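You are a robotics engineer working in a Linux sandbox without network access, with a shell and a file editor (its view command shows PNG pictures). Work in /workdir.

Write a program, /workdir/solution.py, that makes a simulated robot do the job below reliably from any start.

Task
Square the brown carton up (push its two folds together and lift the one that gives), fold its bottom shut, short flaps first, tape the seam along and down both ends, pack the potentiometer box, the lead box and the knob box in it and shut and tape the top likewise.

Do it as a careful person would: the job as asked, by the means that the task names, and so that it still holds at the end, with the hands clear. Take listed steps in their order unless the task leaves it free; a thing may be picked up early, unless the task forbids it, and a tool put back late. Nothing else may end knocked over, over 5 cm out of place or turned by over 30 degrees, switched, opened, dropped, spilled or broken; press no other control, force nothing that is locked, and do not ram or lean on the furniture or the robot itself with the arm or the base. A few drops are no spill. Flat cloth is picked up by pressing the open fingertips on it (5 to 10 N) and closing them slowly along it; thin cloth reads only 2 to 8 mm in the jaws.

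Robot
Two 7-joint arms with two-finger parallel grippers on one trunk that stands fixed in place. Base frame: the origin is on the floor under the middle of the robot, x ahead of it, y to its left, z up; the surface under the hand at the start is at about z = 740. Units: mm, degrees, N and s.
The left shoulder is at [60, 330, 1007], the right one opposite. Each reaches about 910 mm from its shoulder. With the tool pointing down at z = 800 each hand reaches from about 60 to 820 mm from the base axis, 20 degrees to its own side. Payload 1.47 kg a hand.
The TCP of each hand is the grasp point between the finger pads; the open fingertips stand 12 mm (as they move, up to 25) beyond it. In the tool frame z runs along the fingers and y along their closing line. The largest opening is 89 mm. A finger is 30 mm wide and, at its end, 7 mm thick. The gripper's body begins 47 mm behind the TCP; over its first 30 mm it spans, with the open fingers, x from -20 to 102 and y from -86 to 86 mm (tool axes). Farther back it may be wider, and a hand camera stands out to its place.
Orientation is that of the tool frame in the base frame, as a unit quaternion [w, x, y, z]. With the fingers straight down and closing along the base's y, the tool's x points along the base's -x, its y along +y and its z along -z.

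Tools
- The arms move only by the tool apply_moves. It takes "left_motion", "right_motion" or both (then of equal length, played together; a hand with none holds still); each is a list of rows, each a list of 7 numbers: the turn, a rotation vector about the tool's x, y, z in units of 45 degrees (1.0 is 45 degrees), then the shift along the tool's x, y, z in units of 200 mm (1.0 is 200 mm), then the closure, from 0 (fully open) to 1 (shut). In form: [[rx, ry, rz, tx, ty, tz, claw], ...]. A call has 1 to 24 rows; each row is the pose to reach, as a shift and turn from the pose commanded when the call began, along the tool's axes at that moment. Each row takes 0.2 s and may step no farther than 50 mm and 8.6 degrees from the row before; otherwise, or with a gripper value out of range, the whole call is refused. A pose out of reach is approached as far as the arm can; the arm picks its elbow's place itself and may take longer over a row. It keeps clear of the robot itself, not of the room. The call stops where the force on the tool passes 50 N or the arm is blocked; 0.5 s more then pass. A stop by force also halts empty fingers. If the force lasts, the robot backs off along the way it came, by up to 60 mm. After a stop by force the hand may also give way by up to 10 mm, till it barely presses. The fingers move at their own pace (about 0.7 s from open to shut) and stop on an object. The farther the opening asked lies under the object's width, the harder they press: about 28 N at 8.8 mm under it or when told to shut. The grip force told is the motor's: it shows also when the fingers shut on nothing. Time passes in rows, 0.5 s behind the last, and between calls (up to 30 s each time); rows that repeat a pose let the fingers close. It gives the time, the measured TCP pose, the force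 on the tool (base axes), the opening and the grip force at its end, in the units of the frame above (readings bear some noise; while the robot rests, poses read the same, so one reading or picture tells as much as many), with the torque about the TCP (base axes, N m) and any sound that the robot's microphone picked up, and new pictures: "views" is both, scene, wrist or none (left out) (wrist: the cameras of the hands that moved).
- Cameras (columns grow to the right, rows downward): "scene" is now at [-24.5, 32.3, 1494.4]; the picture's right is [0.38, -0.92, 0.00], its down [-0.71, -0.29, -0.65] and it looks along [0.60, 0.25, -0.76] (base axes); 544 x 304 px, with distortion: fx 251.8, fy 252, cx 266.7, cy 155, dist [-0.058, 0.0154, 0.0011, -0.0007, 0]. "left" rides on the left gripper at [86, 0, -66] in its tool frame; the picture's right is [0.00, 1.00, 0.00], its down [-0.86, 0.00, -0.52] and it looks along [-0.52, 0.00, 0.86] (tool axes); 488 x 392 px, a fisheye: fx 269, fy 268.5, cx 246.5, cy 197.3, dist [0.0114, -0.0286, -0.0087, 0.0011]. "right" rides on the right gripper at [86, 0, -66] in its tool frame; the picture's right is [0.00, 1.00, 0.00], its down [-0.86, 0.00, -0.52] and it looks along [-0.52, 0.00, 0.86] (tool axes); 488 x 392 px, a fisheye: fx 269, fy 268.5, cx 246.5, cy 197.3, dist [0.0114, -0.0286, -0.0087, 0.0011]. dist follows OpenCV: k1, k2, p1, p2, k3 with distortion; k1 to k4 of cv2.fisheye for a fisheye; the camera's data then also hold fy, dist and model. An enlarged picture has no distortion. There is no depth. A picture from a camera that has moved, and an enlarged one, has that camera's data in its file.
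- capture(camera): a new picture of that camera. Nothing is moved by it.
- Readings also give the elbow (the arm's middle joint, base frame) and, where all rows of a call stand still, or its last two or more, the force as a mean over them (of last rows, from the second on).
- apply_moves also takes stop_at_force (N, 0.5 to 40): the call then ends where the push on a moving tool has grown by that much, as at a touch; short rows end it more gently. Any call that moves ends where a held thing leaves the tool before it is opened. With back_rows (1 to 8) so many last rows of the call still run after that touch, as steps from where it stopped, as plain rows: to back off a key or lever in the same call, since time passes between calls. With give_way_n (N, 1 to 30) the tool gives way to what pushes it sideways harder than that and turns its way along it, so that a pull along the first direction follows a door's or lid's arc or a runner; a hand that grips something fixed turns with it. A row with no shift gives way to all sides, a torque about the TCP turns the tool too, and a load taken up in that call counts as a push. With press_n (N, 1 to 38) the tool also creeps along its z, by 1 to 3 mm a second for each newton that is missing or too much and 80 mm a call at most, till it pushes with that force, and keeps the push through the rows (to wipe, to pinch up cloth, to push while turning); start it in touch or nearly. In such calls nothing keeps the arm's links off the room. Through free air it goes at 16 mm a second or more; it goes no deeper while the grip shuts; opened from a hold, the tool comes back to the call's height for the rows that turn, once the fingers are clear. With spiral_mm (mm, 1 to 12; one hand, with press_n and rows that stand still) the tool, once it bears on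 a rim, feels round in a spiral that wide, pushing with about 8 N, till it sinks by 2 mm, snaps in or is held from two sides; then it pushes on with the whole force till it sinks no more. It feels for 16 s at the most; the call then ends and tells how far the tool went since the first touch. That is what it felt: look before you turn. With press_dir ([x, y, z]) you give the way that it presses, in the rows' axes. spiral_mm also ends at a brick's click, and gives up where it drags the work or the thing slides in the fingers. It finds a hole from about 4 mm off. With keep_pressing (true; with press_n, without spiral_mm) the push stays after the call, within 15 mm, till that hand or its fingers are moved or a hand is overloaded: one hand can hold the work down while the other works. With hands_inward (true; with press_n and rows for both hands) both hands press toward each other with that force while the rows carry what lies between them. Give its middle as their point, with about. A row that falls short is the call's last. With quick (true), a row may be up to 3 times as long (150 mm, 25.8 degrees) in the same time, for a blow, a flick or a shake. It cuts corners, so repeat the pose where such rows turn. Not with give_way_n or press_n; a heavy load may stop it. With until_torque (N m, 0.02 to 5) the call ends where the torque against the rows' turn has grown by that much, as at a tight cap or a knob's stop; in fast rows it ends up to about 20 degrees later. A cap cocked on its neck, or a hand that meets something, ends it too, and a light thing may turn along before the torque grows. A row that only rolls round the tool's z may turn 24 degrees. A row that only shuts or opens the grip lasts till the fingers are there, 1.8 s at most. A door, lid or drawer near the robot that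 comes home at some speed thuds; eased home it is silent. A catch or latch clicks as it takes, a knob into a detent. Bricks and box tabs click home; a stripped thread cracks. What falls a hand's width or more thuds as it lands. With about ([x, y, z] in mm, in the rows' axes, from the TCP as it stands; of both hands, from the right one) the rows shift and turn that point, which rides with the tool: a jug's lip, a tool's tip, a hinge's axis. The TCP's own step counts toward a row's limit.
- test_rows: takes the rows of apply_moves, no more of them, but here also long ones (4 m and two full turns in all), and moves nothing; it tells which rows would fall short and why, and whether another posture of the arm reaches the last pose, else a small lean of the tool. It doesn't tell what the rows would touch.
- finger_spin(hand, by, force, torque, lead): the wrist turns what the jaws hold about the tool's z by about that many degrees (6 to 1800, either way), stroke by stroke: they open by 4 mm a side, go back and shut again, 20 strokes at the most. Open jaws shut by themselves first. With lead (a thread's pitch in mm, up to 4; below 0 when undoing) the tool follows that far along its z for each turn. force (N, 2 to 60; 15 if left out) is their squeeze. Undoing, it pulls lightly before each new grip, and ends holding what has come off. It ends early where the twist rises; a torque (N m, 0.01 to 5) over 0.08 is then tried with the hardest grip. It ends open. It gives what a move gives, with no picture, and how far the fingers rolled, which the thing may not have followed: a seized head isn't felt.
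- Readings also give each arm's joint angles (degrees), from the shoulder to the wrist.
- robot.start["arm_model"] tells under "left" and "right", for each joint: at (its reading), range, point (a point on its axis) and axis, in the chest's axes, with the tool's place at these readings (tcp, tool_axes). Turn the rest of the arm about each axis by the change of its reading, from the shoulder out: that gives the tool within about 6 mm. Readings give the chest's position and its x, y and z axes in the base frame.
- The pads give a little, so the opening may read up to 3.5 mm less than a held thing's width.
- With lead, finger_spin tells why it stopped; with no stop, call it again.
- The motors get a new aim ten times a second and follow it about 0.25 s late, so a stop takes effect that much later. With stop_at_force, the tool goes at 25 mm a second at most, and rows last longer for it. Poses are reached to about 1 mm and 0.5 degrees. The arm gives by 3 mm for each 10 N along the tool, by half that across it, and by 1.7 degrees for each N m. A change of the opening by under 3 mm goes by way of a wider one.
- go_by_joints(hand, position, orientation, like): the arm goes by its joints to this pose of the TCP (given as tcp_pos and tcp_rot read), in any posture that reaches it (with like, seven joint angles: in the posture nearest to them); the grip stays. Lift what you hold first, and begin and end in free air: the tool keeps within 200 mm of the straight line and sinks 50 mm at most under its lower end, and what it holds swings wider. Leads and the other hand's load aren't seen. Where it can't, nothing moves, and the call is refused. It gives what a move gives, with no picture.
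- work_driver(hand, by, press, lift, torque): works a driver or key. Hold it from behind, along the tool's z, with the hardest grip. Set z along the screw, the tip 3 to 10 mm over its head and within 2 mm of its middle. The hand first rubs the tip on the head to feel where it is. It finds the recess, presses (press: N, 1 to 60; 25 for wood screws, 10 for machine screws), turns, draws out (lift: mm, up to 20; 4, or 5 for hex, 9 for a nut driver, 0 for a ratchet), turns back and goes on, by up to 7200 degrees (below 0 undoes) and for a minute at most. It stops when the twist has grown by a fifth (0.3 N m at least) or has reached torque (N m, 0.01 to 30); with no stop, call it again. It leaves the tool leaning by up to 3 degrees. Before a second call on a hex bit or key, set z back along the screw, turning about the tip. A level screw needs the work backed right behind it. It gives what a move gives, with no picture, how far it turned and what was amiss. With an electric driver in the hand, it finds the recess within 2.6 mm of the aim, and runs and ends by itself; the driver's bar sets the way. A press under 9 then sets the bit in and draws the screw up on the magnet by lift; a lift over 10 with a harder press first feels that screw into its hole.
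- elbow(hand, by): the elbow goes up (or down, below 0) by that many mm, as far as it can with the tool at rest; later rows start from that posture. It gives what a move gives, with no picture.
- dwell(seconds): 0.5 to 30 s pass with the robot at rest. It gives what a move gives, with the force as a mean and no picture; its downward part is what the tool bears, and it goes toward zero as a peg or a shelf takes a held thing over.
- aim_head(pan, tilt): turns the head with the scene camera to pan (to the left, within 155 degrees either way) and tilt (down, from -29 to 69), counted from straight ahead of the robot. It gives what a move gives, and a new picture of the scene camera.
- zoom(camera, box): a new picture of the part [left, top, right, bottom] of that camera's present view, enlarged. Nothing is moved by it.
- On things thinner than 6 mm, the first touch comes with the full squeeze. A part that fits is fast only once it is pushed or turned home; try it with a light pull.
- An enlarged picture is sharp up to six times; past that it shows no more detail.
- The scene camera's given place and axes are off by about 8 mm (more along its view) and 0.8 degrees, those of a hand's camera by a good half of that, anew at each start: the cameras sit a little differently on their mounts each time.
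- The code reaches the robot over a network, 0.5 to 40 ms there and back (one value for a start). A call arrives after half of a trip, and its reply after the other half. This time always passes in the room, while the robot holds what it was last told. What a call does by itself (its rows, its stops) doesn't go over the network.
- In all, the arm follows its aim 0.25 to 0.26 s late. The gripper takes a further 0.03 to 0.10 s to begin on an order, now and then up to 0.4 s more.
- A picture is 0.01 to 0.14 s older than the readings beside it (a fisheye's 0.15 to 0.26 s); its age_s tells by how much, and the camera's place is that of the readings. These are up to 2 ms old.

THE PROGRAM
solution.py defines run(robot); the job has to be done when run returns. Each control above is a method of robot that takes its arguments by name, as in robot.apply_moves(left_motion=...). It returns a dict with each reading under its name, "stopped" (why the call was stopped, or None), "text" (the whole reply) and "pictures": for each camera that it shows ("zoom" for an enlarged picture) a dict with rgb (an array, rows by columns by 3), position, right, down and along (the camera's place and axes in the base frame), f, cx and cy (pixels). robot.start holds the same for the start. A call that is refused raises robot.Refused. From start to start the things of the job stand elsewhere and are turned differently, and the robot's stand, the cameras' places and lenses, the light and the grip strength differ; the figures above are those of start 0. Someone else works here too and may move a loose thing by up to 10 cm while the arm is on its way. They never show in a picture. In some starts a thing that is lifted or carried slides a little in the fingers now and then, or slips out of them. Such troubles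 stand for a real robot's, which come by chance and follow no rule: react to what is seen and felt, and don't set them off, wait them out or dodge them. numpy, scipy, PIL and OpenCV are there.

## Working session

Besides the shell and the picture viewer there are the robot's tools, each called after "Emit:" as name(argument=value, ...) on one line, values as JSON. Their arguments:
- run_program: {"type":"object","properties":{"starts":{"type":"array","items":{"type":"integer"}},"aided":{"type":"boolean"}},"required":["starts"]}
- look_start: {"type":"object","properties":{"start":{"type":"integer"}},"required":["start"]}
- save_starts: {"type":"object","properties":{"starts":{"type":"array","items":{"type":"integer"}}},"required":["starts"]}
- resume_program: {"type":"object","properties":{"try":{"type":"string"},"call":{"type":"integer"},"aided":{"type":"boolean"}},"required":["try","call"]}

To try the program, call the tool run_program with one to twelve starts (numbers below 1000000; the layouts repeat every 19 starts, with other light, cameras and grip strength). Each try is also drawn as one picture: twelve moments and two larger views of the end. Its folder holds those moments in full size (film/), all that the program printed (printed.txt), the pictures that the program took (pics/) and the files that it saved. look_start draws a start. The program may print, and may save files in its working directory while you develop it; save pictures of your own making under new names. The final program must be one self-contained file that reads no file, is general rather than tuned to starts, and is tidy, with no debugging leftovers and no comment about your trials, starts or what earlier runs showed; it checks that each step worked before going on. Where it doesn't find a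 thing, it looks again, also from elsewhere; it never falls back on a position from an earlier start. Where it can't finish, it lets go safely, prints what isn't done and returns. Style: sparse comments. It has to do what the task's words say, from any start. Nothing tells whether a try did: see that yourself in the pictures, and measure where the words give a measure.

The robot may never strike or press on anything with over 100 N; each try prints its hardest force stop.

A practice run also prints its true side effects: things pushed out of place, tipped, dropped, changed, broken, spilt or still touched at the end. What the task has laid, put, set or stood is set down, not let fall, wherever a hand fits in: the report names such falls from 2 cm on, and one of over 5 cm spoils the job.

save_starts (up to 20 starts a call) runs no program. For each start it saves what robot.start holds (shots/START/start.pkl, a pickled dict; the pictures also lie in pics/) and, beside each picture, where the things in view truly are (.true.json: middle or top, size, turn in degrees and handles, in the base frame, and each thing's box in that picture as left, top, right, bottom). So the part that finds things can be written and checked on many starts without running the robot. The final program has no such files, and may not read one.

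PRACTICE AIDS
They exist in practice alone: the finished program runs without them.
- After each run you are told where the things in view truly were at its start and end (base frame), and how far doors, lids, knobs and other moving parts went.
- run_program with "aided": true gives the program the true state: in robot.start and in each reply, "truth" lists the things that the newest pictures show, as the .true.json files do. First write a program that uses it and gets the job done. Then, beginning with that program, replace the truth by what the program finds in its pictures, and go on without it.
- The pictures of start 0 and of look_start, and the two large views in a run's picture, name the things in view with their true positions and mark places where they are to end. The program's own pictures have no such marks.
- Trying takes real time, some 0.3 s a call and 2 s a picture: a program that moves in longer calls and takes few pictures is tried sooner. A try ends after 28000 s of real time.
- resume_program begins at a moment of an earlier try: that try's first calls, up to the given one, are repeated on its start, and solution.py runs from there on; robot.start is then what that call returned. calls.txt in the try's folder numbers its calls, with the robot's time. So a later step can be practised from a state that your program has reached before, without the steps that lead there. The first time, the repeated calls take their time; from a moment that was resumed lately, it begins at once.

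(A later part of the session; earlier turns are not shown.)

Emit:
run_program(starts=[5015,5074,5083,5012,5042,5068,5047,5008,5034,5050,5035,5004])

```text
start 5015: the program ran to its end; ended at 885 s after 491 calls; force stops 0; side effects: none; picture: runs/084_start5015/film.png
truly, at the start (base frame, mm): brown carton middle [576.0, 62.0, 742.0], turned -87.0 degrees; potentiometer box middle [616.0, 397.0, 760.0], turned 94.0 degrees; brown carton inside top [531.0, 60.0, 818.0], turned -87.0 degrees; lead box middle [715.0, 262.0, 760.0], turned 34.0 degrees; knob box middle [782.0, 390.0, 760.0], turned -137.0 degrees; brown carton back bottom flap middle [494.0, -92.0, 751.0], turned to 0.0 degrees (shut 90.0, open 0.0); brown carton back wall middle [583.0, -88.0, 751.0], turned to 178.0 degrees (shut 90.0, open 0.0); brown carton front bottom flap middle [487.0, 57.0, 742.0], turned to 0.0 degrees (shut 90.0, open 0.0); brown carton left bottom flap middle [489.0, 93.0, 748.0], turned to 0.0 degrees (shut 90.0, open 0.0); brown carton left wall middle [574.0, 97.0, 748.0], turned to 2.0 degrees (shut 90.0, open 0.0); brown carton back top flap middle [672.0, -83.0, 751.0], turned to 0.0 degrees (shut 90.0, open 0.0); brown carton front top flap middle [664.0, 66.0, 742.0], turned to 0.0 degrees (shut 90.0, open 0.0); brown carton left top flap middle [659.0, 101.0, 748.0], turned to 0.0 degrees (shut 90.0, open 0.0)
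truly, at the end (base frame, mm): brown carton middle [529.0, -36.0, 792.0], turned -179.0 degrees; brown carton back top flap middle [520.0, 79.0, 843.0], turned to 89.9 degrees (shut 90.0, open 0.0); brown carton right top flap middle [451.0, 41.0, 839.0], turned to 89.7 degrees (shut 90.0, open 0.0)
truly, parts that move: brown carton back bottom flap turns from 90 (shut) to 0 (open) degrees: 0 at the start, 0 to 90.6 on the way, 90 at the end; brown carton back wall turns from 90 (shut) to 0 (open) degrees: 178 at the start, 45 to 178 on the way, 92.6 at the end; brown carton front bottom flap turns from 90 (shut) to 0 (open) degrees: 0 at the start, 0 to 90.4 on the way, 90 at the end; brown carton left bottom flap turns from 90 (shut) to 0 (open) degrees: 0 at the start, 0 to 160 on the way, 89.7 at the end; brown carton left wall turns from 90 (shut) to 0 (open) degrees: 2 at the start, 2 to 135 on the way, 87.4 at the end; brown carton back top flap turns from 90 (shut) to 0 (open) degrees: 0 at the start, -69.5 to 90 on the way, 89.9 at the end; brown carton front top flap turns from 90 (shut) to 0 (open) degrees: 0 at the start, -70.3 to 90 on the way, 90 at the end; brown carton left top flap turns from 90 (shut) to 0 (open) degrees: 0 at the start, 0 to 108.9 on the way, 89.7 at the end
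The carton is packed and taped.

start 5074: the program ran to its end; ended at 1062 s after 612 calls; force stops 0; side effects: none; picture: runs/084_start5074/film.png
truly, at the start (base frame, mm): brown carton middle [533.0, 57.0, 742.0], turned -101.0 degrees; potentiometer box middle [474.0, 269.0, 760.0], turned -62.0 degrees; brown carton inside top [489.0, 66.0, 818.0], turned -101.0 degrees; lead box middle [701.0, 204.0, 760.0], turned -17.0 degrees; knob box middle [679.0, 357.0, 760.0], turned -95.0 degrees; brown carton back bottom flap middle [418.0, -73.0, 751.0], turned to 0.0 degrees (shut 90.0, open 0.0); brown carton back wall middle [505.0, -90.0, 751.0], turned to 178.0 degrees (shut 90.0, open 0.0); brown carton back top flap middle [593.0, -106.0, 751.0], turned to 0.0 degrees (shut 90.0, open 0.0); brown carton front bottom flap middle [446.0, 74.0, 742.0], turned to 0.0 degrees (shut 90.0, open 0.0); brown carton left bottom flap middle [456.0, 108.0, 748.0], turned to 0.0 degrees (shut 90.0, open 0.0); brown carton left wall middle [539.0, 92.0, 748.0], turned to 2.0 degrees (shut 90.0, open 0.0); brown carton front top flap middle [620.0, 41.0, 742.0], turned to 0.0 degrees (shut 90.0, open 0.0); brown carton left top flap middle [623.0, 76.0, 748.0], turned to 0.0 degrees (shut 90.0, open 0.0); red tape gun middle [547.0, -374.0, 769.0], turned 10.0 degrees
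truly, at the end (base frame, mm): brown carton middle [517.0, -31.0, 792.0], turned -180.0 degrees; brown carton back top flap middle [510.0, 84.0, 843.0], turned to 90.0 degrees (shut 90.0, open 0.0); brown carton right top flap middle [440.0, 47.0, 839.0], turned to 89.7 degrees (shut 90.0, open 0.0)
truly, parts that move: brown carton back bottom flap turns from 90 (shut) to 0 (open) degrees: 0 at the start, 0 to 90.6 on the way, 90 at the end; brown carton back wall turns from 90 (shut) to 0 (open) degrees: 178 at the start, 45 to 178 on the way, 92.6 at the end; brown carton back top flap turns from 90 (shut) to 0 (open) degrees: 0 at the start, -72.2 to 90.1 on the way, 90 at the end; brown carton front bottom flap turns from 90 (shut) to 0 (open) degrees: 0 at the start, 0 to 90.5 on the way, 90 at the end; brown carton left bottom flap turns from 90 (shut) to 0 (open) degrees: 0 at the start, 0 to 164.9 on the way, 89.7 at the end; brown carton left wall turns from 90 (shut) to 0 (open) degrees: 2 at the start, 2 to 135 on the way, 87.4 at the end; brown carton front top flap turns from 90 (shut) to 0 (open) degrees: 0 at the start, -70.4 to 90.1 on the way, 90 at the end; brown carton left top flap turns from 90 (shut) to 0 (open) degrees: 0 at the start, -0.9 to 108.2 on the way, 89.7 at the end
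Trouble: a move was stopped: stopped in row 21 (right hand): the held thing left the tool; the commanded pose is now the measured one
Trouble: no tape comes off the roll
The carton is packed and taped.

start 5083: the program ran to its end; ended at 877 s after 488 calls; force stops 0; side effects: none; picture: runs/084_start5083/film.png
truly, at the start (base frame, mm): brown carton middle [618.0, 37.0, 742.0], turned -90.0 degrees; potentiometer box middle [498.0, 227.0, 760.0], turned -33.0 degrees; brown carton inside top [573.0, 37.0, 818.0], turned -90.0 degrees; lead box middle [629.0, 357.0, 760.0], turned -179.0 degrees; knob box middle [728.0, 223.0, 760.0], turned -123.0 degrees; brown carton back bottom flap middle [529.0, -113.0, 751.0], turned to 0.0 degrees (shut 90.0, open 0.0); brown carton back wall middle [618.0, -113.0, 751.0], turned to 178.0 degrees (shut 90.0, open 0.0); brown carton front bottom flap middle [529.0, 37.0, 742.0], turned to 0.0 degrees (shut 90.0, open 0.0); brown carton left bottom flap middle [533.0, 73.0, 748.0], turned to 0.0 degrees (shut 90.0, open 0.0); brown carton left wall middle [618.0, 72.0, 748.0], turned to 2.0 degrees (shut 90.0, open 0.0); brown carton back top flap middle [707.0, -113.0, 751.0], turned to 0.0 degrees (shut 90.0, open 0.0); brown carton front top flap middle [707.0, 37.0, 742.0], turned to 0.0 degrees (shut 90.0, open 0.0); brown carton left top flap middle [703.0, 72.0, 748.0], turned to 0.0 degrees (shut 90.0, open 0.0); red tape gun middle [647.0, -374.0, 769.0], turned 10.0 degrees
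truly, at the end (base frame, mm): brown carton middle [525.0, -45.0, 792.0], turned 180.0 degrees; brown carton back top flap middle [519.0, 71.0, 844.0], turned to 89.2 degrees (shut 90.0, open 0.0); brown carton right top flap middle [449.0, 33.0, 839.0], turned to 89.7 degrees (shut 90.0, open 0.0)
truly, parts that move: brown carton back bottom flap turns from 90 (shut) to 0 (open) degrees: 0 at the start, 0 to 90.4 on the way, 90 at the end; brown carton back wall turns from 90 (shut) to 0 (open) degrees: 178 at the start, 45 to 178 on the way, 92.2 at the end; brown carton front bottom flap turns from 90 (shut) to 0 (open) degrees: 0 at the start, 0 to 90.4 on the way, 90 at the end; brown carton left bottom flap turns from 90 (shut) to 0 (open) degrees: 0 at the start, 0 to 160.7 on the way, 89.7 at the end; brown carton left wall turns from 90 (shut) to 0 (open) degrees: 2 at the start, 2 to 135 on the way, 87.8 at the end; brown carton back top flap turns from 90 (shut) to 0 (open) degrees: 0 at the start, -71.2 to 89.2 on the way, 89.2 at the end; brown carton front top flap turns from 90 (shut) to 0 (open) degrees: 0 at the start, -70 to 89.4 on the way, 89.4 at the end; brown carton left top flap turns from 90 (shut) to 0 (open) degrees: 0 at the start, -0.2 to 105.9 on the way, 89.7 at the end
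The carton is packed and taped.

start 5012: the program ran to its end; ended at 833 s after 472 calls; force stops 0; side effects: none; picture: runs/084_start5012/film.png
truly, at the start (base frame, mm): brown carton middle [442.0, -21.0, 742.0], turned -106.0 degrees; potentiometer box middle [440.0, 246.0, 760.0], turned 152.0 degrees; brown carton inside top [399.0, -9.0, 818.0], turned -106.0 degrees; lead box middle [659.0, 375.0, 760.0], turned 166.0 degrees; knob box middle [675.0, 253.0, 760.0], turned 17.0 degrees; brown carton left wall middle [452.0, 13.0, 748.0], turned to 2.0 degrees (shut 90.0, open 0.0); brown carton left top flap middle [533.0, -11.0, 748.0], turned to 0.0 degrees (shut 90.0, open 0.0); brown carton front top flap middle [527.0, -46.0, 742.0], turned to 0.0 degrees (shut 90.0, open 0.0); brown carton left bottom flap middle [370.0, 36.0, 748.0], turned to 0.0 degrees (shut 90.0, open 0.0); brown carton front bottom flap middle [356.0, 4.0, 742.0], turned to 0.0 degrees (shut 90.0, open 0.0); brown carton back wall middle [400.0, -165.0, 751.0], turned to 178.0 degrees (shut 90.0, open 0.0); brown carton back top flap middle [485.0, -190.0, 751.0], turned to 0.0 degrees (shut 90.0, open 0.0); brown carton back bottom flap middle [315.0, -140.0, 751.0], turned to 0.0 degrees (shut 90.0, open 0.0); carton leaflet middle [825.0, -30.0, 873.0], turned -78.0 degrees
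truly, at the end (base frame, mm): brown carton middle [519.0, -29.0, 792.0], turned -179.0 degrees; brown carton back top flap middle [511.0, 86.0, 843.0], turned to 89.6 degrees (shut 90.0, open 0.0); brown carton right top flap middle [441.0, 48.0, 839.0], turned to 89.7 degrees (shut 90.0, open 0.0)
truly, parts that move: brown carton left wall turns from 90 (shut) to 0 (open) degrees: 2 at the start, 2 to 135 on the way, 87.4 at the end; brown carton left top flap turns from 90 (shut) to 0 (open) degrees: 0 at the start, -0.8 to 107.2 on the way, 89.7 at the end; brown carton front top flap turns from 90 (shut) to 0 (open) degrees: 0 at the start, -70.5 to 89.6 on the way, 89.6 at the end; brown carton left bottom flap turns from 90 (shut) to 0 (open) degrees: 0 at the start, 0 to 160.8 on the way, 89.7 at the end; brown carton front bottom flap turns from 90 (shut) to 0 (open) degrees: 0 at the start, 0 to 90.4 on the way, 90 at the end; brown carton back wall turns from 90 (shut) to 0 (open) degrees: 178 at the start, 45 to 178 on the way, 92.6 at the end; brown carton back top flap turns from 90 (shut) to 0 (open) degrees: 0 at the start, -71.3 to 89.6 on the way, 89.6 at the end; brown carton back bottom flap turns from 90 (shut) to 0 (open) degrees: 0 at the start, 0 to 90.6 on the way, 90 at the end
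The carton is packed and taped.

start 5042: the program ran to its end; ended at 937 s after 532 calls; force stops 0; side effects: none; picture: runs/084_start5042/film.png
truly, at the start (base frame, mm): brown carton middle [387.0, 84.0, 742.0], turned -53.0 degrees; potentiometer box middle [322.0, 373.0, 760.0], turned 35.0 degrees; brown carton inside top [352.0, 57.0, 818.0], turned -53.0 degrees; lead box middle [499.0, 290.0, 760.0], turned 115.0 degrees; knob box middle [621.0, 297.0, 760.0], turned -51.0 degrees; brown carton back wall middle [478.0, -35.0, 751.0], turned to 178.0 degrees (shut 90.0, open 0.0); brown carton back top flap middle [549.0, 19.0, 751.0], turned to 0.0 degrees (shut 90.0, open 0.0); brown carton back bottom flap middle [408.0, -89.0, 751.0], turned to 0.0 degrees (shut 90.0, open 0.0); brown carton front top flap middle [458.0, 138.0, 742.0], turned to 0.0 degrees (shut 90.0, open 0.0); brown carton left wall middle [366.0, 112.0, 748.0], turned to 2.0 degrees (shut 90.0, open 0.0); brown carton left top flap middle [434.0, 164.0, 748.0], turned to 0.0 degrees (shut 90.0, open 0.0); brown carton front bottom flap middle [317.0, 30.0, 742.0], turned to 0.0 degrees (shut 90.0, open 0.0); brown carton left bottom flap middle [299.0, 61.0, 748.0], turned to 0.0 degrees (shut 90.0, open 0.0); carton leaflet middle [762.0, -34.0, 873.0], turned -106.0 degrees
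truly, at the end (base frame, mm): brown carton middle [497.0, -35.0, 792.0], turned -180.0 degrees; brown carton back top flap middle [490.0, 80.0, 843.0], turned to 90.0 degrees (shut 90.0, open 0.0); brown carton right top flap middle [420.0, 43.0, 839.0], turned to 89.7 degrees (shut 90.0, open 0.0)
truly, parts that move: brown carton back wall turns from 90 (shut) to 0 (open) degrees: 178 at the start, 45 to 178 on the way, 92.6 at the end; brown carton back top flap turns from 90 (shut) to 0 (open) degrees: 0 at the start, -71.1 to 90.1 on the way, 90 at the end; brown carton back bottom flap turns from 90 (shut) to 0 (open) degrees: 0 at the start, 0 to 90.6 on the way, 90 at the end; brown carton front top flap turns from 90 (shut) to 0 (open) degrees: 0 at the start, -71.6 to 90.1 on the way, 90 at the end; brown carton left wall turns from 90 (shut) to 0 (open) degrees: 2 at the start, 2 to 135 on the way, 87.4 at the end; brown carton left top flap turns from 90 (shut) to 0 (open) degrees: 0 at the start, -0.6 to 104.9 on the way, 89.7 at the end; brown carton front bottom flap turns from 90 (shut) to 0 (open) degrees: 0 at the start, 0 to 90.4 on the way, 90 at the end; brown carton left bottom flap turns from 90 (shut) to 0 (open) degrees: 0 at the start, 0 to 160.5 on the way, 89.7 at the end
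The carton is packed and taped.

start 5068: the program ran to its end; ended at 854 s after 521 calls; force stops 0; side effects: none; picture: runs/084_start5068/film.png
truly, at the start (base frame, mm): brown carton middle [382.0, 128.0, 742.0], turned -98.0 degrees; potentiometer box middle [325.0, 390.0, 760.0], turned 173.0 degrees; brown carton inside top [338.0, 134.0, 818.0], turned -98.0 degrees; lead box middle [537.0, 288.0, 760.0], turned -113.0 degrees; knob box middle [616.0, 444.0, 760.0], turned 120.0 degrees; brown carton front top flap middle [470.0, 115.0, 742.0], turned to 0.0 degrees (shut 90.0, open 0.0); brown carton left top flap middle [471.0, 150.0, 748.0], turned to 0.0 degrees (shut 90.0, open 0.0); brown carton back top flap middle [449.0, -33.0, 751.0], turned to 0.0 degrees (shut 90.0, open 0.0); brown carton left wall middle [387.0, 163.0, 748.0], turned to 2.0 degrees (shut 90.0, open 0.0); brown carton back wall middle [361.0, -21.0, 751.0], turned to 178.0 degrees (shut 90.0, open 0.0); brown carton left bottom flap middle [303.0, 175.0, 748.0], turned to 0.0 degrees (shut 90.0, open 0.0); brown carton front bottom flap middle [294.0, 140.0, 742.0], turned to 0.0 degrees (shut 90.0, open 0.0); carton leaflet middle [779.0, 100.0, 873.0], turned -99.0 degrees; brown carton back bottom flap middle [273.0, -8.0, 751.0], turned to 0.0 degrees (shut 90.0, open 0.0)
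truly, at the end (base frame, mm): brown carton middle [497.0, -47.0, 792.0], turned 180.0 degrees; brown carton back top flap middle [493.0, 69.0, 843.0], turned to 89.8 degrees (shut 90.0, open 0.0); brown carton right top flap middle [421.0, 32.0, 839.0], turned to 89.7 degrees (shut 90.0, open 0.0)
truly, parts that move: brown carton front top flap turns from 90 (shut) to 0 (open) degrees: 0 at the start, -70.6 to 90 on the way, 90 at the end; brown carton left top flap turns from 90 (shut) to 0 (open) degrees: 0 at the start, -0.6 to 107.3 on the way, 89.7 at the end; brown carton back top flap turns from 90 (shut) to 0 (open) degrees: 0 at the start, -72.8 to 89.8 on the way, 89.8 at the end; brown carton left wall turns from 90 (shut) to 0 (open) degrees: 2 at the start, 2 to 135 on the way, 88.2 at the end; brown carton back wall turns from 90 (shut) to 0 (open) degrees: 178 at the start, 45 to 178 on the way, 91.8 at the end; brown carton left bottom flap turns from 90 (shut) to 0 (open) degrees: 0 at the start, 0 to 160.6 on the way, 89.7 at the end; brown carton front bottom flap turns from 90 (shut) to 0 (open) degrees: 0 at the start, 0 to 90.4 on the way, 90 at the end; brown carton back bottom flap turns from 90 (shut) to 0 (open) degrees: 0 at the start, 0 to 90.6 on the way, 90 at the end
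The carton is packed and taped.

start 5047: the program ran to its end; ended at 957 s after 527 calls; force stops 0; side effects: none; picture: runs/084_start5047/film.png
truly, at the start (base frame, mm): brown carton middle [571.0, 145.0, 742.0], turned -91.0 degrees; potentiometer box middle [525.0, 340.0, 760.0], turned -23.0 degrees; brown carton inside top [526.0, 146.0, 818.0], turned -91.0 degrees; lead box middle [640.0, 471.0, 760.0], turned -4.0 degrees; knob box middle [768.0, 385.0, 760.0], turned -93.0 degrees; brown carton back bottom flap middle [480.0, -3.0, 751.0], turned to 0.0 degrees (shut 90.0, open 0.0); brown carton back wall middle [569.0, -5.0, 751.0], turned to 178.0 degrees (shut 90.0, open 0.0); brown carton back top flap middle [657.0, -6.0, 751.0], turned to 0.0 degrees (shut 90.0, open 0.0); brown carton front bottom flap middle [482.0, 147.0, 742.0], turned to 0.0 degrees (shut 90.0, open 0.0); brown carton left bottom flap middle [487.0, 182.0, 748.0], turned to 0.0 degrees (shut 90.0, open 0.0); brown carton left wall middle [571.0, 180.0, 748.0], turned to 2.0 degrees (shut 90.0, open 0.0); brown carton front top flap middle [660.0, 144.0, 742.0], turned to 0.0 degrees (shut 90.0, open 0.0); brown carton left top flap middle [656.0, 179.0, 748.0], turned to 0.0 degrees (shut 90.0, open 0.0); red tape gun middle [537.0, -297.0, 769.0], turned 36.0 degrees; carton leaflet middle [878.0, 49.0, 873.0], turned -97.0 degrees
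truly, at the end (base frame, mm): brown carton middle [511.0, -37.0, 792.0], turned 179.0 degrees; brown carton back top flap middle [506.0, 79.0, 843.0], turned to 89.8 degrees (shut 90.0, open 0.0); brown carton right top flap middle [435.0, 42.0, 839.0], turned to 89.7 degrees (shut 90.0, open 0.0)
truly, parts that move: brown carton back bottom flap turns from 90 (shut) to 0 (open) degrees: 0 at the start, 0 to 90.3 on the way, 90 at the end; brown carton back wall turns from 90 (shut) to 0 (open) degrees: 178 at the start, 45 to 178 on the way, 92.6 at the end; brown carton back top flap turns from 90 (shut) to 0 (open) degrees: 0 at the start, -71.1 to 89.8 on the way, 89.8 at the end; brown carton front bottom flap turns from 90 (shut) to 0 (open) degrees: 0 at the start, 0 to 90.4 on the way, 90 at the end; brown carton left bottom flap turns from 90 (shut) to 0 (open) degrees: 0 at the start, 0 to 160.6 on the way, 89.7 at the end; brown carton left wall turns from 90 (shut) to 0 (open) degrees: 2 at the start, 2 to 135 on the way, 87.4 at the end; brown carton front top flap turns from 90 (shut) to 0 (open) degrees: 0 at the start, -71.2 to 90 on the way, 90 at the end; brown carton left top flap turns from 90 (shut) to 0 (open) degrees: 0 at the start, 0 to 104.9 on the way, 89.7 at the end
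Trouble: a move was stopped: stopped in row 11 (right hand): the held thing left the tool; the commanded pose is now the measured one
The carton is packed and taped.

start 5008: the program ran to its end; ended at 863 s after 482 calls; force stops 0; side effects: none; picture: runs/084_start5008/film.png
truly, at the start (base frame, mm): potentiometer box middle [377.0, 364.0, 760.0], turned 142.0 degrees; brown carton inside top [468.0, 68.0, 818.0], turned -120.0 degrees; lead box middle [531.0, 295.0, 760.0], turned -89.0 degrees; knob box middle [639.0, 256.0, 760.0], turned 141.0 degrees; brown carton back bottom flap middle [354.0, -40.0, 751.0], turned to 0.0 degrees (shut 90.0, open 0.0); brown carton back wall middle [431.0, -84.0, 751.0], turned to 178.0 degrees (shut 90.0, open 0.0); brown carton back top flap middle [508.0, -129.0, 751.0], turned to 0.0 degrees (shut 90.0, open 0.0); brown carton front bottom flap middle [430.0, 90.0, 742.0], turned to 0.0 degrees (shut 90.0, open 0.0); brown carton left bottom flap middle [451.0, 118.0, 748.0], turned to 0.0 degrees (shut 90.0, open 0.0); brown carton left wall middle [524.0, 75.0, 748.0], turned to 2.0 degrees (shut 90.0, open 0.0); brown carton front top flap middle [583.0, 0.0, 742.0], turned to 0.0 degrees (shut 90.0, open 0.0); brown carton left top flap middle [597.0, 33.0, 748.0], turned to 0.0 degrees (shut 90.0, open 0.0)
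truly, at the end (base frame, mm): brown carton middle [523.0, -40.0, 792.0], turned -179.0 degrees; brown carton back top flap middle [516.0, 75.0, 843.0], turned to 90.0 degrees (shut 90.0, open 0.0); brown carton right top flap middle [446.0, 38.0, 839.0], turned to 89.7 degrees (shut 90.0, open 0.0)
truly, parts that move: brown carton back bottom flap turns from 90 (shut) to 0 (open) degrees: 0 at the start, 0 to 90.4 on the way, 90 at the end; brown carton back wall turns from 90 (shut) to 0 (open) degrees: 178 at the start, 45 to 178 on the way, 92.6 at the end; brown carton back top flap turns from 90 (shut) to 0 (open) degrees: 0 at the start, -71.5 to 90 on the way, 90 at the end; brown carton front bottom flap turns from 90 (shut) to 0 (open) degrees: 0 at the start, 0 to 90.3 on the way, 90 at the end; brown carton left bottom flap turns from 90 (shut) to 0 (open) degrees: 0 at the start, 0 to 157 on the way, 89.7 at the end; brown carton left wall turns from 90 (shut) to 0 (open) degrees: 2 at the start, 2 to 135 on the way, 87.4 at the end; brown carton front top flap turns from 90 (shut) to 0 (open) degrees: 0 at the start, -70.8 to 90.1 on the way, 90 at the end; brown carton left top flap turns from 90 (shut) to 0 (open) degrees: 0 at the start, -1.3 to 107.3 on the way, 89.7 at the end
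The carton is packed and taped.

start 5034: the program ran to its end; ended at 937 s after 485 calls; force stops 0; side effects: none; picture: runs/084_start5034/film.png
truly, at the start (base frame, mm): brown carton middle [576.0, 62.0, 742.0], turned -87.0 degrees; potentiometer box middle [616.0, 397.0, 760.0], turned 94.0 degrees; brown carton inside top [531.0, 60.0, 818.0], turned -87.0 degrees; lead box middle [715.0, 262.0, 760.0], turned 34.0 degrees; knob box middle [782.0, 390.0, 760.0], turned -137.0 degrees; brown carton back bottom flap middle [494.0, -92.0, 751.0], turned to 0.0 degrees (shut 90.0, open 0.0); brown carton back wall middle [583.0, -88.0, 751.0], turned to 178.0 degrees (shut 90.0, open 0.0); brown carton front bottom flap middle [487.0, 57.0, 742.0], turned to 0.0 degrees (shut 90.0, open 0.0); brown carton left bottom flap middle [489.0, 93.0, 748.0], turned to 0.0 degrees (shut 90.0, open 0.0); brown carton left wall middle [574.0, 97.0, 748.0], turned to 2.0 degrees (shut 90.0, open 0.0); brown carton back top flap middle [672.0, -83.0, 751.0], turned to 0.0 degrees (shut 90.0, open 0.0); brown carton front top flap middle [664.0, 66.0, 742.0], turned to 0.0 degrees (shut 90.0, open 0.0); brown carton left top flap middle [659.0, 101.0, 748.0], turned to 0.0 degrees (shut 90.0, open 0.0)
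truly, at the end (base frame, mm): brown carton middle [529.0, -37.0, 792.0], turned -180.0 degrees; potentiometer box middle [560.0, 41.0, 767.0], turned 90.0 degrees; brown carton inside top [529.0, 40.0, 748.0], turned -180.0 degrees; lead box middle [489.0, 36.0, 767.0], turned -90.0 degrees; knob box middle [836.0, 389.0, 760.0], turned -139.0 degrees; brown carton back top flap middle [523.0, 142.0, 872.0], turned to -40.8 degrees (shut 90.0, open 0.0); brown carton left top flap middle [639.0, 41.0, 877.0], turned to -1.1 degrees (shut 90.0, open 0.0); brown carton back wall middle [523.0, 117.0, 792.0], turned to 92.2 degrees (shut 90.0, open 0.0); brown carton left wall middle [638.0, 41.0, 792.0], turned to 87.8 degrees (shut 90.0, open 0.0)
truly, parts that move: brown carton back bottom flap turns from 90 (shut) to 0 (open) degrees: 0 at the start, 0 to 90.6 on the way, 90 at the end; brown carton back wall turns from 90 (shut) to 0 (open) degrees: 178 at the start, 45 to 178 on the way, 92.2 at the end; brown carton front bottom flap turns from 90 (shut) to 0 (open) degrees: 0 at the start, 0 to 90.4 on the way, 90.2 at the end; brown carton left bottom flap turns from 90 (shut) to 0 (open) degrees: 0 at the start, 0 to 160.2 on the way, 89.9 at the end; brown carton left wall turns from 90 (shut) to 0 (open) degrees: 2 at the start, 2 to 135 on the way, 87.8 at the end; brown carton back top flap turns from 90 (shut) to 0 (open) degrees: 0 at the start, -71.1 to 2.9 on the way, -40.8 at the end; brown carton front top flap turns from 90 (shut) to 0 (open) degrees: 0 at the start, -70.3 to 1.1 on the way, -40.3 at the end; brown carton left top flap turns from 90 (shut) to 0 (open) degrees: 0 at the start, -1.1 to 0.1 on the way, -1.1 at the end
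Trouble: a move was stopped: stopped in row 12 (right hand): the held thing left the tool; the commanded pose is now the measured one
Trouble: left hand out of reach, approached as far as the arm can: row 1 (row 1: the arm is stretched; short by 19.0 mm and 0.0 degrees)
Trouble: left hand out of reach, approached as far as the arm can: row 3 (row 3: the arm is stretched; short by 6.0 mm and 0.0 degrees)
Trouble: left hand out of reach, approached as far as the arm can: row 3 (row 3: the arm is stretched; short by 7.0 mm and 0.0 degrees)
Trouble: left hand out of reach, approached as far as the arm can: row 2 (row 2: the arm is stretched; short by 6.0 mm and 0.0 degrees)
Trouble: left hand out of reach, approached as far as the arm can: row 2 (row 2: the arm is stretched; short by 5.0 mm and 0.0 degrees)
Stopped, since left hand out of reach, approached as far as the arm can: row 1 (row 1: the arm is stretched; short by 3.0 mm and 0.0 degrees). Not done: packing the three boxes, folding the top shut, taping the top.

start 5050: the program ran to its end; ended at 855 s after 488 calls; force stops 0; side effects: none; picture: runs/084_start5050/film.png
truly, at the start (base frame, mm): brown carton middle [442.0, -21.0, 742.0], turned -106.0 degrees; potentiometer box middle [440.0, 246.0, 760.0], turned 152.0 degrees; brown carton inside top [399.0, -9.0, 818.0], turned -106.0 degrees; lead box middle [659.0, 374.0, 760.0], turned 166.0 degrees; knob box middle [675.0, 253.0, 760.0], turned 17.0 degrees; brown carton left bottom flap middle [370.0, 36.0, 748.0], turned to 0.0 degrees (shut 90.0, open 0.0); brown carton left wall middle [452.0, 12.0, 748.0], turned to 2.0 degrees (shut 90.0, open 0.0); brown carton front bottom flap middle [356.0, 4.0, 742.0], turned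 to 0.0 degrees (shut 90.0, open 0.0); brown carton back bottom flap middle [315.0, -140.0, 751.0], turned to 0.0 degrees (shut 90.0, open 0.0); brown carton back wall middle [400.0, -165.0, 751.0], turned to 178.0 degrees (shut 90.0, open 0.0); brown carton left top flap middle [533.0, -11.0, 748.0], turned to 0.0 degrees (shut 90.0, open 0.0); brown carton front top flap middle [527.0, -46.0, 742.0], turned to 0.0 degrees (shut 90.0, open 0.0); brown carton back top flap middle [485.0, -190.0, 751.0], turned to 0.0 degrees (shut 90.0, open 0.0)
truly, at the end (base frame, mm): brown carton middle [517.0, -35.0, 792.0], turned 179.0 degrees; brown carton back top flap middle [512.0, 81.0, 843.0], turned to 90.0 degrees (shut 90.0, open 0.0); brown carton right top flap middle [441.0, 44.0, 839.0], turned to 89.7 degrees (shut 90.0, open 0.0)
truly, parts that move: brown carton left bottom flap turns from 90 (shut) to 0 (open) degrees: 0 at the start, 0 to 160.8 on the way, 89.7 at the end; brown carton left wall turns from 90 (shut) to 0 (open) degrees: 2 at the start, 2 to 135 on the way, 87.7 at the end; brown carton front bottom flap turns from 90 (shut) to 0 (open) degrees: 0 at the start, 0 to 90.4 on the way, 90 at the end; brown carton back bottom flap turns from 90 (shut) to 0 (open) degrees: 0 at the start, 0 to 90.6 on the way, 90 at the end; brown carton back wall turns from 90 (shut) to 0 (open) degrees: 178 at the start, 45 to 178 on the way, 92.3 at the end; brown carton left top flap turns from 90 (shut) to 0 (open) degrees: 0 at the start, -0.7 to 106.8 on the way, 89.7 at the end; brown carton front top flap turns from 90 (shut) to 0 (open) degrees: 0 at the start, -69.4 to 90 on the way, 90 at the end; brown carton back top flap turns from 90 (shut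) to 0 (open) degrees: 0 at the start, -68.9 to 90 on the way, 90 at the end
The carton is packed and taped.

start 5035: the program ran to its end; ended at 877 s after 481 calls; force stops 0; side effects: none; picture: runs/084_start5035/film.png
truly, at the start (base frame, mm): brown carton middle [515.0, 99.0, 742.0], turned -76.0 degrees; potentiometer box middle [518.0, 340.0, 760.0], turned -14.0 degrees; brown carton inside top [472.0, 89.0, 818.0], turned -76.0 degrees; lead box middle [495.0, 498.0, 760.0], turned 79.0 degrees; knob box middle [719.0, 398.0, 760.0], turned -140.0 degrees; brown carton back wall middle [551.0, -47.0, 751.0], turned to 178.0 degrees (shut 90.0, open 0.0); brown carton back bottom flap middle [464.0, -67.0, 751.0], turned to 0.0 degrees (shut 90.0, open 0.0); brown carton front bottom flap middle [429.0, 78.0, 742.0], turned to 0.0 degrees (shut 90.0, open 0.0); brown carton left wall middle [507.0, 133.0, 748.0], turned to 2.0 degrees (shut 90.0, open 0.0); brown carton left bottom flap middle [425.0, 113.0, 748.0], turned to 0.0 degrees (shut 90.0, open 0.0); brown carton back top flap middle [637.0, -26.0, 751.0], turned to 0.0 degrees (shut 90.0, open 0.0); brown carton front top flap middle [602.0, 120.0, 742.0], turned to 0.0 degrees (shut 90.0, open 0.0); brown carton left top flap middle [590.0, 153.0, 748.0], turned to 0.0 degrees (shut 90.0, open 0.0); red tape gun middle [521.0, -255.0, 769.0], turned 25.0 degrees; carton leaflet middle [835.0, -7.0, 873.0], turned -97.0 degrees
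truly, at the end (base frame, mm): brown carton middle [520.0, -35.0, 792.0], turned -179.0 degrees; brown carton back top flap middle [514.0, 81.0, 843.0], turned to 89.9 degrees (shut 90.0, open 0.0); brown carton right top flap middle [444.0, 43.0, 839.0], turned to 89.7 degrees (shut 90.0, open 0.0)
truly, parts that move: brown carton back wall turns from 90 (shut) to 0 (open) degrees: 178 at the start, 45 to 178 on the way, 92 at the end; brown carton back bottom flap turns from 90 (shut) to 0 (open) degrees: 0 at the start, 0 to 90.4 on the way, 90 at the end; brown carton front bottom flap turns from 90 (shut) to 0 (open) degrees: 0 at the start, 0 to 90.1 on the way, 90 at the end; brown carton left wall turns from 90 (shut) to 0 (open) degrees: 2 at the start, 2 to 135 on the way, 88 at the end; brown carton left bottom flap turns from 90 (shut) to 0 (open) degrees: 0 at the start, 0 to 158.5 on the way, 89.7 at the end; brown carton back top flap turns from 90 (shut) to 0 (open) degrees: 0 at the start, -72.1 to 89.9 on the way, 89.9 at the end; brown carton front top flap turns from 90 (shut) to 0 (open) degrees: 0 at the start, -71.6 to 89.9 on the way, 89.9 at the end; brown carton left top flap turns from 90 (shut) to 0 (open) degrees: 0 at the start, -0.4 to 103.2 on the way, 89.7 at the end
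The carton is packed and taped.

start 5004: the program ran to its end; ended at 859 s after 476 calls; force stops 0; side effects: none; picture: runs/084_start5004/film.png
truly, at the start (base frame, mm): brown carton middle [387.0, 84.0, 742.0], turned -53.0 degrees; potentiometer box middle [322.0, 373.0, 760.0], turned 36.0 degrees; brown carton inside top [352.0, 57.0, 818.0], turned -53.0 degrees; lead box middle [499.0, 290.0, 760.0], turned 115.0 degrees; knob box middle [621.0, 297.0, 760.0], turned -51.0 degrees; brown carton back bottom flap middle [408.0, -89.0, 751.0], turned to 0.0 degrees (shut 90.0, open 0.0); brown carton back wall middle [478.0, -35.0, 751.0], turned to 178.0 degrees (shut 90.0, open 0.0); brown carton front bottom flap middle [317.0, 30.0, 742.0], turned to 0.0 degrees (shut 90.0, open 0.0); brown carton left bottom flap middle [299.0, 61.0, 748.0], turned to 0.0 degrees (shut 90.0, open 0.0); brown carton left top flap middle [434.0, 164.0, 748.0], turned to 0.0 degrees (shut 90.0, open 0.0); brown carton left wall middle [366.0, 112.0, 748.0], turned to 2.0 degrees (shut 90.0, open 0.0); brown carton back top flap middle [549.0, 19.0, 751.0], turned to 0.0 degrees (shut 90.0, open 0.0); brown carton front top flap middle [458.0, 138.0, 742.0], turned to 0.0 degrees (shut 90.0, open 0.0); carton leaflet middle [762.0, -34.0, 873.0], turned -106.0 degrees
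truly, at the end (base frame, mm): brown carton middle [496.0, -23.0, 792.0], turned -180.0 degrees; brown carton back top flap middle [489.0, 92.0, 843.0], turned to 90.0 degrees (shut 90.0, open 0.0); brown carton right top flap middle [419.0, 54.0, 839.0], turned to 89.7 degrees (shut 90.0, open 0.0)
truly, parts that move: brown carton back bottom flap turns from 90 (shut) to 0 (open) degrees: 0 at the start, 0 to 90.5 on the way, 90 at the end; brown carton back wall turns from 90 (shut) to 0 (open) degrees: 178 at the start, 45 to 178 on the way, 92.6 at the end; brown carton front bottom flap turns from 90 (shut) to 0 (open) degrees: 0 at the start, 0 to 90.4 on the way, 90 at the end; brown carton left bottom flap turns from 90 (shut) to 0 (open) degrees: 0 at the start, 0 to 159.3 on the way, 89.7 at the end; brown carton left top flap turns from 90 (shut) to 0 (open) degrees: 0 at the start, -1.1 to 108.1 on the way, 89.7 at the end; brown carton left wall turns from 90 (shut) to 0 (open) degrees: 2 at the start, 2 to 135 on the way, 87.4 at the end; brown carton back top flap turns from 90 (shut) to 0 (open) degrees: 0 at the start, -72.1 to 90 on the way, 90 at the end; brown carton front top flap turns from 90 (shut) to 0 (open) degrees: 0 at the start, -70.7 to 90.1 on the way, 90 at the end
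The carton is packed and taped.
```

```bash
cd /workdir; sed -n '/^    def seal/,/^class TapeRun/p' solution.py; sed -n '/^    def pull(/,/^    def /p' solution.py; sed -n '/^    def attempt/,/^    def /p' solution.py
```

```text
    def seal(self):
        try:
            self.attempt(self.tape, tries=6)
        finally:
            self.attempt(self.tidy_gun)

    def splay(self):
        """Bends the long top flaps outward, so that the hand fits in."""
        A = self.arms
        self.see_standing((5, 5, 15, 15))

        def spread(a, off=0.0, up=0.0):
            return {h: on_flap(77 * s * Y + (51 + up) * Z, -s * Y, a, np.interp(a, [0, 70], [62, 52]), leaning(s * Y, 27), off)
                    for h, s in SIDE.items()}
        F = self.approach(both(spread(0, -50, 110), spread(0, 14, 50), spread(75), spread(35, 0, 90)), ON_BOTTOM)
        A.move(frame=F, **both(spread(0, 14), *[spread(a) for a in np.linspace(0, 75, 11)]), stop_at_force=20)
        self.flaps[2:] = -40
        A.call("dwell", seconds=12)
        A.move(frame=F, **both(*[spread(a) for a in (65, 55, 45, 35)], spread(35, 0, 90)))
        self.stand_back()
        self.see_standing((5, 5, 15, 15))
        if self.flaps[2:].max() > -30:
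            raise Failed("the top flaps don't stay open")

    def box_way(self, box, height, others):
        """The best of the grips on a box that have room, with its cost and the way round that it goes into the carton."""
        A, options = self.arms, []
        inward = unit(np.r_[A.chain["left"].point[0][:2] - box[:2], 0]) if box[1] < self.wall - 110 else -Y
        for flip in (0, 180):
            B = frame_at(box + [0, 0, flip])
            fingers = np.vstack([patch(-27, 7, 40, 50), patch(-27, 7, -50, -40)]) @ B[1].T + B[0]
            for lean in (0, 5, 10, 15) if gap_to_boxes(fingers, others) > 2 else ():
                tilt = turn(B[1][:, 0], -lean * np.sign(inward @ B[1][:, 1]))
                p, R, _ = framed((B[0] + 25 * Z, tilt @ B[1]), moved(box_grip(height), -25 * Z))
                hand = HAND @ R.T + p
                gap = min(self.gap_to(hand * [1, 1, 0] + TABLE * Z) + 8, self.wall - 6 - hand[:, 1].max())
                for yaw in (90, -90) if gap > 0 else ():
                    inside = framed(frame_at(self.carton + [0, 0, yaw]), box_grip(height))
                    way = [(p + 190 * Z, R), (p, R), (p + 210 * Z, R), moved(inside, 215 * Z), inside]
                    options.append((A.plan("left", from_above(way))[0] + 2 * max(33 - gap, 0) + 4 * lean, way, yaw))
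                if options and min(option[0] for option in options[-2:]) < 40:
                    break
        return min((option for option in options if option[0] < 300), key=lambda option: option[0], default=None)

    def shows_inside(self, hue):
        rim = lattice(np.r_[-105:106:3], np.r_[-70:71:3], 100) @ frame_at(self.carton)[1].T + frame_at(self.carton)[0]
        for h in HANDS:
            pic = self.eyes.close_up([rim.reshape(-1, 3)], 10, h)
            if plan_view(pic, colour(pic, hue), rim).mean() > 0.02:
                return True
        return False

    def see_box(self, name):
        """The pose and the height of a box that lies on the table, or None."""
        E, hue = self.eyes, BOXES[name]
        values = E.find(hue, box_model, (500, 300, 0, 46), [5], turns=range(-90, 90, 10), known=False)
        if values is None:
            return None
        height = 40 if values[3] < 46 else 52
        return E.measure(hue, lambda: box_model(height), values[:3], camera=E.camera)[0], height

    def see_odd_box(self, name):
        """The rough pose and the height of a box that stands on end or leans on something."""
        pics = [self.eyes.look(camera) for camera in ("scene", "left")]
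        fits = [(score, pose, height) for model, height in ((lambda: box_model(52), 62), (upright_box_model, 114))
                for pose, score in likely_places(pics, BOXES[name], model, np.array([500.0, 300, 0]), range(-90, 90, 10))
                if score > 0.35 and pose[1] > self.gun[1] + 170 and self.gap_to(frame_at(pose)[0][None]) > -50]
        if not fits:
            raise Failed(f"the {name} can't be seen")
        return max(fits, key=lambda found: found[0])[1:]

    def pull_box(self, name, box, height, others):
        """Slides a box that can't be gripped as it is towards free room beside the carton."""
        top, (origin, axes) = frame_at(box, height)[0], frame_at(self.carton)
        outline = patch(-57, 57, -26, 26) @ turn(Z, box[2]).T + top

        def cost(by):
            x, y, _ = (top + by - origin) @ axes
            swept = np.vstack([outline + share * by for share in (0.25, 0.5, 0.75, 1)])
            walls = np.abs((swept - origin) @ axes)[:, :2] - [114, 80]
            return (np.hypot(max(abs(x - 30) - 110, 0), max(255 - abs(y), origin[1] + y + 140 - self.wall, 0)) + 0.15 * np.linalg.norm(by)
                    + 2 * max(45 - gap_to_boxes(outline + by, others), 0) - 2 * min(gap_to_boxes(swept, others), 0)
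                    - 8 * min(walls.max(1).min(), self.wall - swept[:, 1].max(), swept[:, 0].min() - self.edge + 30, 0))
        by = min((far * turn(Z, a) @ X for far in (55, 110, 170) for a in range(0, 360, 15)), key=cost)
        self.pull(name, top + 8 * unit(by), by)
        self.stand_back()
        self.see_standing()

    def grip_box(self, name):
        """Grips a box, and gives its height and the way round that it goes into the carton."""
        A, hue, names = self.arms, BOXES[name], list(BOXES)
        for _ in range(6):
            others = [seen[0] for seen in map(self.see_box, names[names.index(name) + 1:]) if seen]
            seen = self.see_box(name)
            box, height = seen or self.see_odd_box(name)
            best = seen and self.box_way(box, height, others)
            if not best:
                self.pull_box(name, box, height, others)
                continue
            _, way, yaw = best
            above, grip = way[:2]
            A.prepare("left", from_above(way))
            A.move(left=[(*above, closure(80))])
            A.hover(left=[moved(grip, 60 * Z)], stop_at_force=15)
            A.move(left=[moved(grip, 36 * Z)], mm=12)
            if self.unmoved(hue, lambda: box_model(height), box, ("left", "scene")):
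                A.move(left=[grip], mm=5, stop_at_force=8)
                A.move(left=[(*grip, 1.0)] * 2)
                if abs(A.width("left") + height - 91) < 4:
                    self.box = grip
                    return height, yaw
                A.move(left=[(*grip, closure(80))] * 2)
            A.move(left=[above])
            self.stand_back()
        raise Failed(f"the {name} can't be gripped")

    def put_box(self):
        """Sets the held box back where it was taken from."""
        A = self.arms
        A.move(left=[moved(self.box, (max(A.pos("left")[2] - self.box[0][2], 30)) * Z), moved(self.box, 30 * Z)], mm=30, holding=True)
        A.play(left=[moved(self.box, -8 * Z)], mm=3, stop_at_force=3, holding=True)
        A.move(left=[(None, None, closure(80))] * 3 + [moved(self.box, 150 * Z)], mm=20)

    def pack(self, name, slots):
        """Lays a box across the carton, in the first of the slots (from its middle) where it comes to rest under the rim."""
        A = self.arms
        self.see_standing()
        if self.shows_inside(BOXES[name]):
            return
        height, yaw = self.grip_box(name)

        def inside(x, z):
            return framed(frame_at(self.carton), framed(([x, 0, z], turn(Z, yaw)), box_grip(height)))
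        try:
            A.move(left=[moved(self.box, 30 * Z)], mm=10, holding=True)
            A.hover(left=[moved(self.box, 210 * Z), inside(0.8 * slots[0], 215)], mm=30, holding=True)
            if not self.unmoved("brown", lambda: self.shape, self.carton, ("scene", "left")):
                A.move(left=[(READY["left"] - 100 * Z,)], mm=30, holding=True)
                self.see_standing()
                A.hover(left=[inside(0.8 * slots[0], 215)], mm=30, holding=True)
        finally:
            A.forget("left")
        for x in slots:
            why = (A.play(left=[inside(0.8 * x, 150), inside(0.8 * x, 72)], mm=8, stop_at_force=8, holding=True)
                   or A.play(left=[inside(x, 57), inside(x, -3)], mm=3, stop_at_force=4, holding=True))
            floor = (A.pos("left") - inside(x, 0)[0])[2]
            if why and "held thing" in why:
                raise stop(why)
            if floor + height < 104:
                break
            A.move(left=[inside(0.8 * x, floor + 20), inside(0.8 * x, 150)], mm=15, holding=True)
        else:
            raise Failed(f"there is no room for the {name} in the carton")
        A.move(left=[(None, None, closure(99 - height))] * 3 + [inside(x, floor + 35), inside(0.8 * x, floor + 55), inside(0.8 * x, 190)], mm=15)
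        self.box = None
        self.stand_back()
        self.see_standing()
        if not self.shows_inside(BOXES[name]):
            raise Failed(f"the {name} can't be seen in the carton")

    def fill(self):
        self.attempt(self.splay)
        for name, slots in zip(BOXES, ((36,), (-38, 36), (0, 36, -38))):
            self.attempt(self.pack, name, slots, tries=5)


class TapeRun:
    def pull(self, what, top, by):
        """Presses the shut fingertips on a thing's top, leaning as little as they can, and slides it along the table."""
        A = self.arms
        leans = [0 * X] + [math.tan(math.radians(lean)) * turn(Z, a) @ X for lean in (17, 31, 44) for a in range(0, 360, 45)]

        def sliding(camera, lean):
            end = on_tips(top + by, leaning(camera, 0, lean * (0.3 if lean @ by > 0 else 1)), 0)
            return on_tips(top + 4 * Z, leaning(camera, 0, lean), 0), end, drawn_back(end, 120)
        hands = [h for h in HANDS[::-1] if SIDE[h] * top[1] > -150]
        h, way = self.take_hold(what, ((h, sliding(camera, lean)) for lean in leans for h in hands for camera in (X, -X, -Y, Y)))
        A.play(**{h: [(None,)] * 8 + way[:1]}, mm=12, press_n=9, press_dir=(-A.cmd[h][1][2]).tolist())
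        A.forget(h)
        A.move(**{h: [drawn_back(A.cmd[h], 120)]})

    def topple_gun(self, corners, axes, side):
    def attempt(self, step, *args, tries=3):
        for n in range(tries):
            try:
                if n:
                    self.withdraw()
                return step(*args)
            except Failed as error:
                trouble = error
                print(f"Trouble: {trouble}")
        self.withdraw()
        raise trouble

    def withdraw(self):
```

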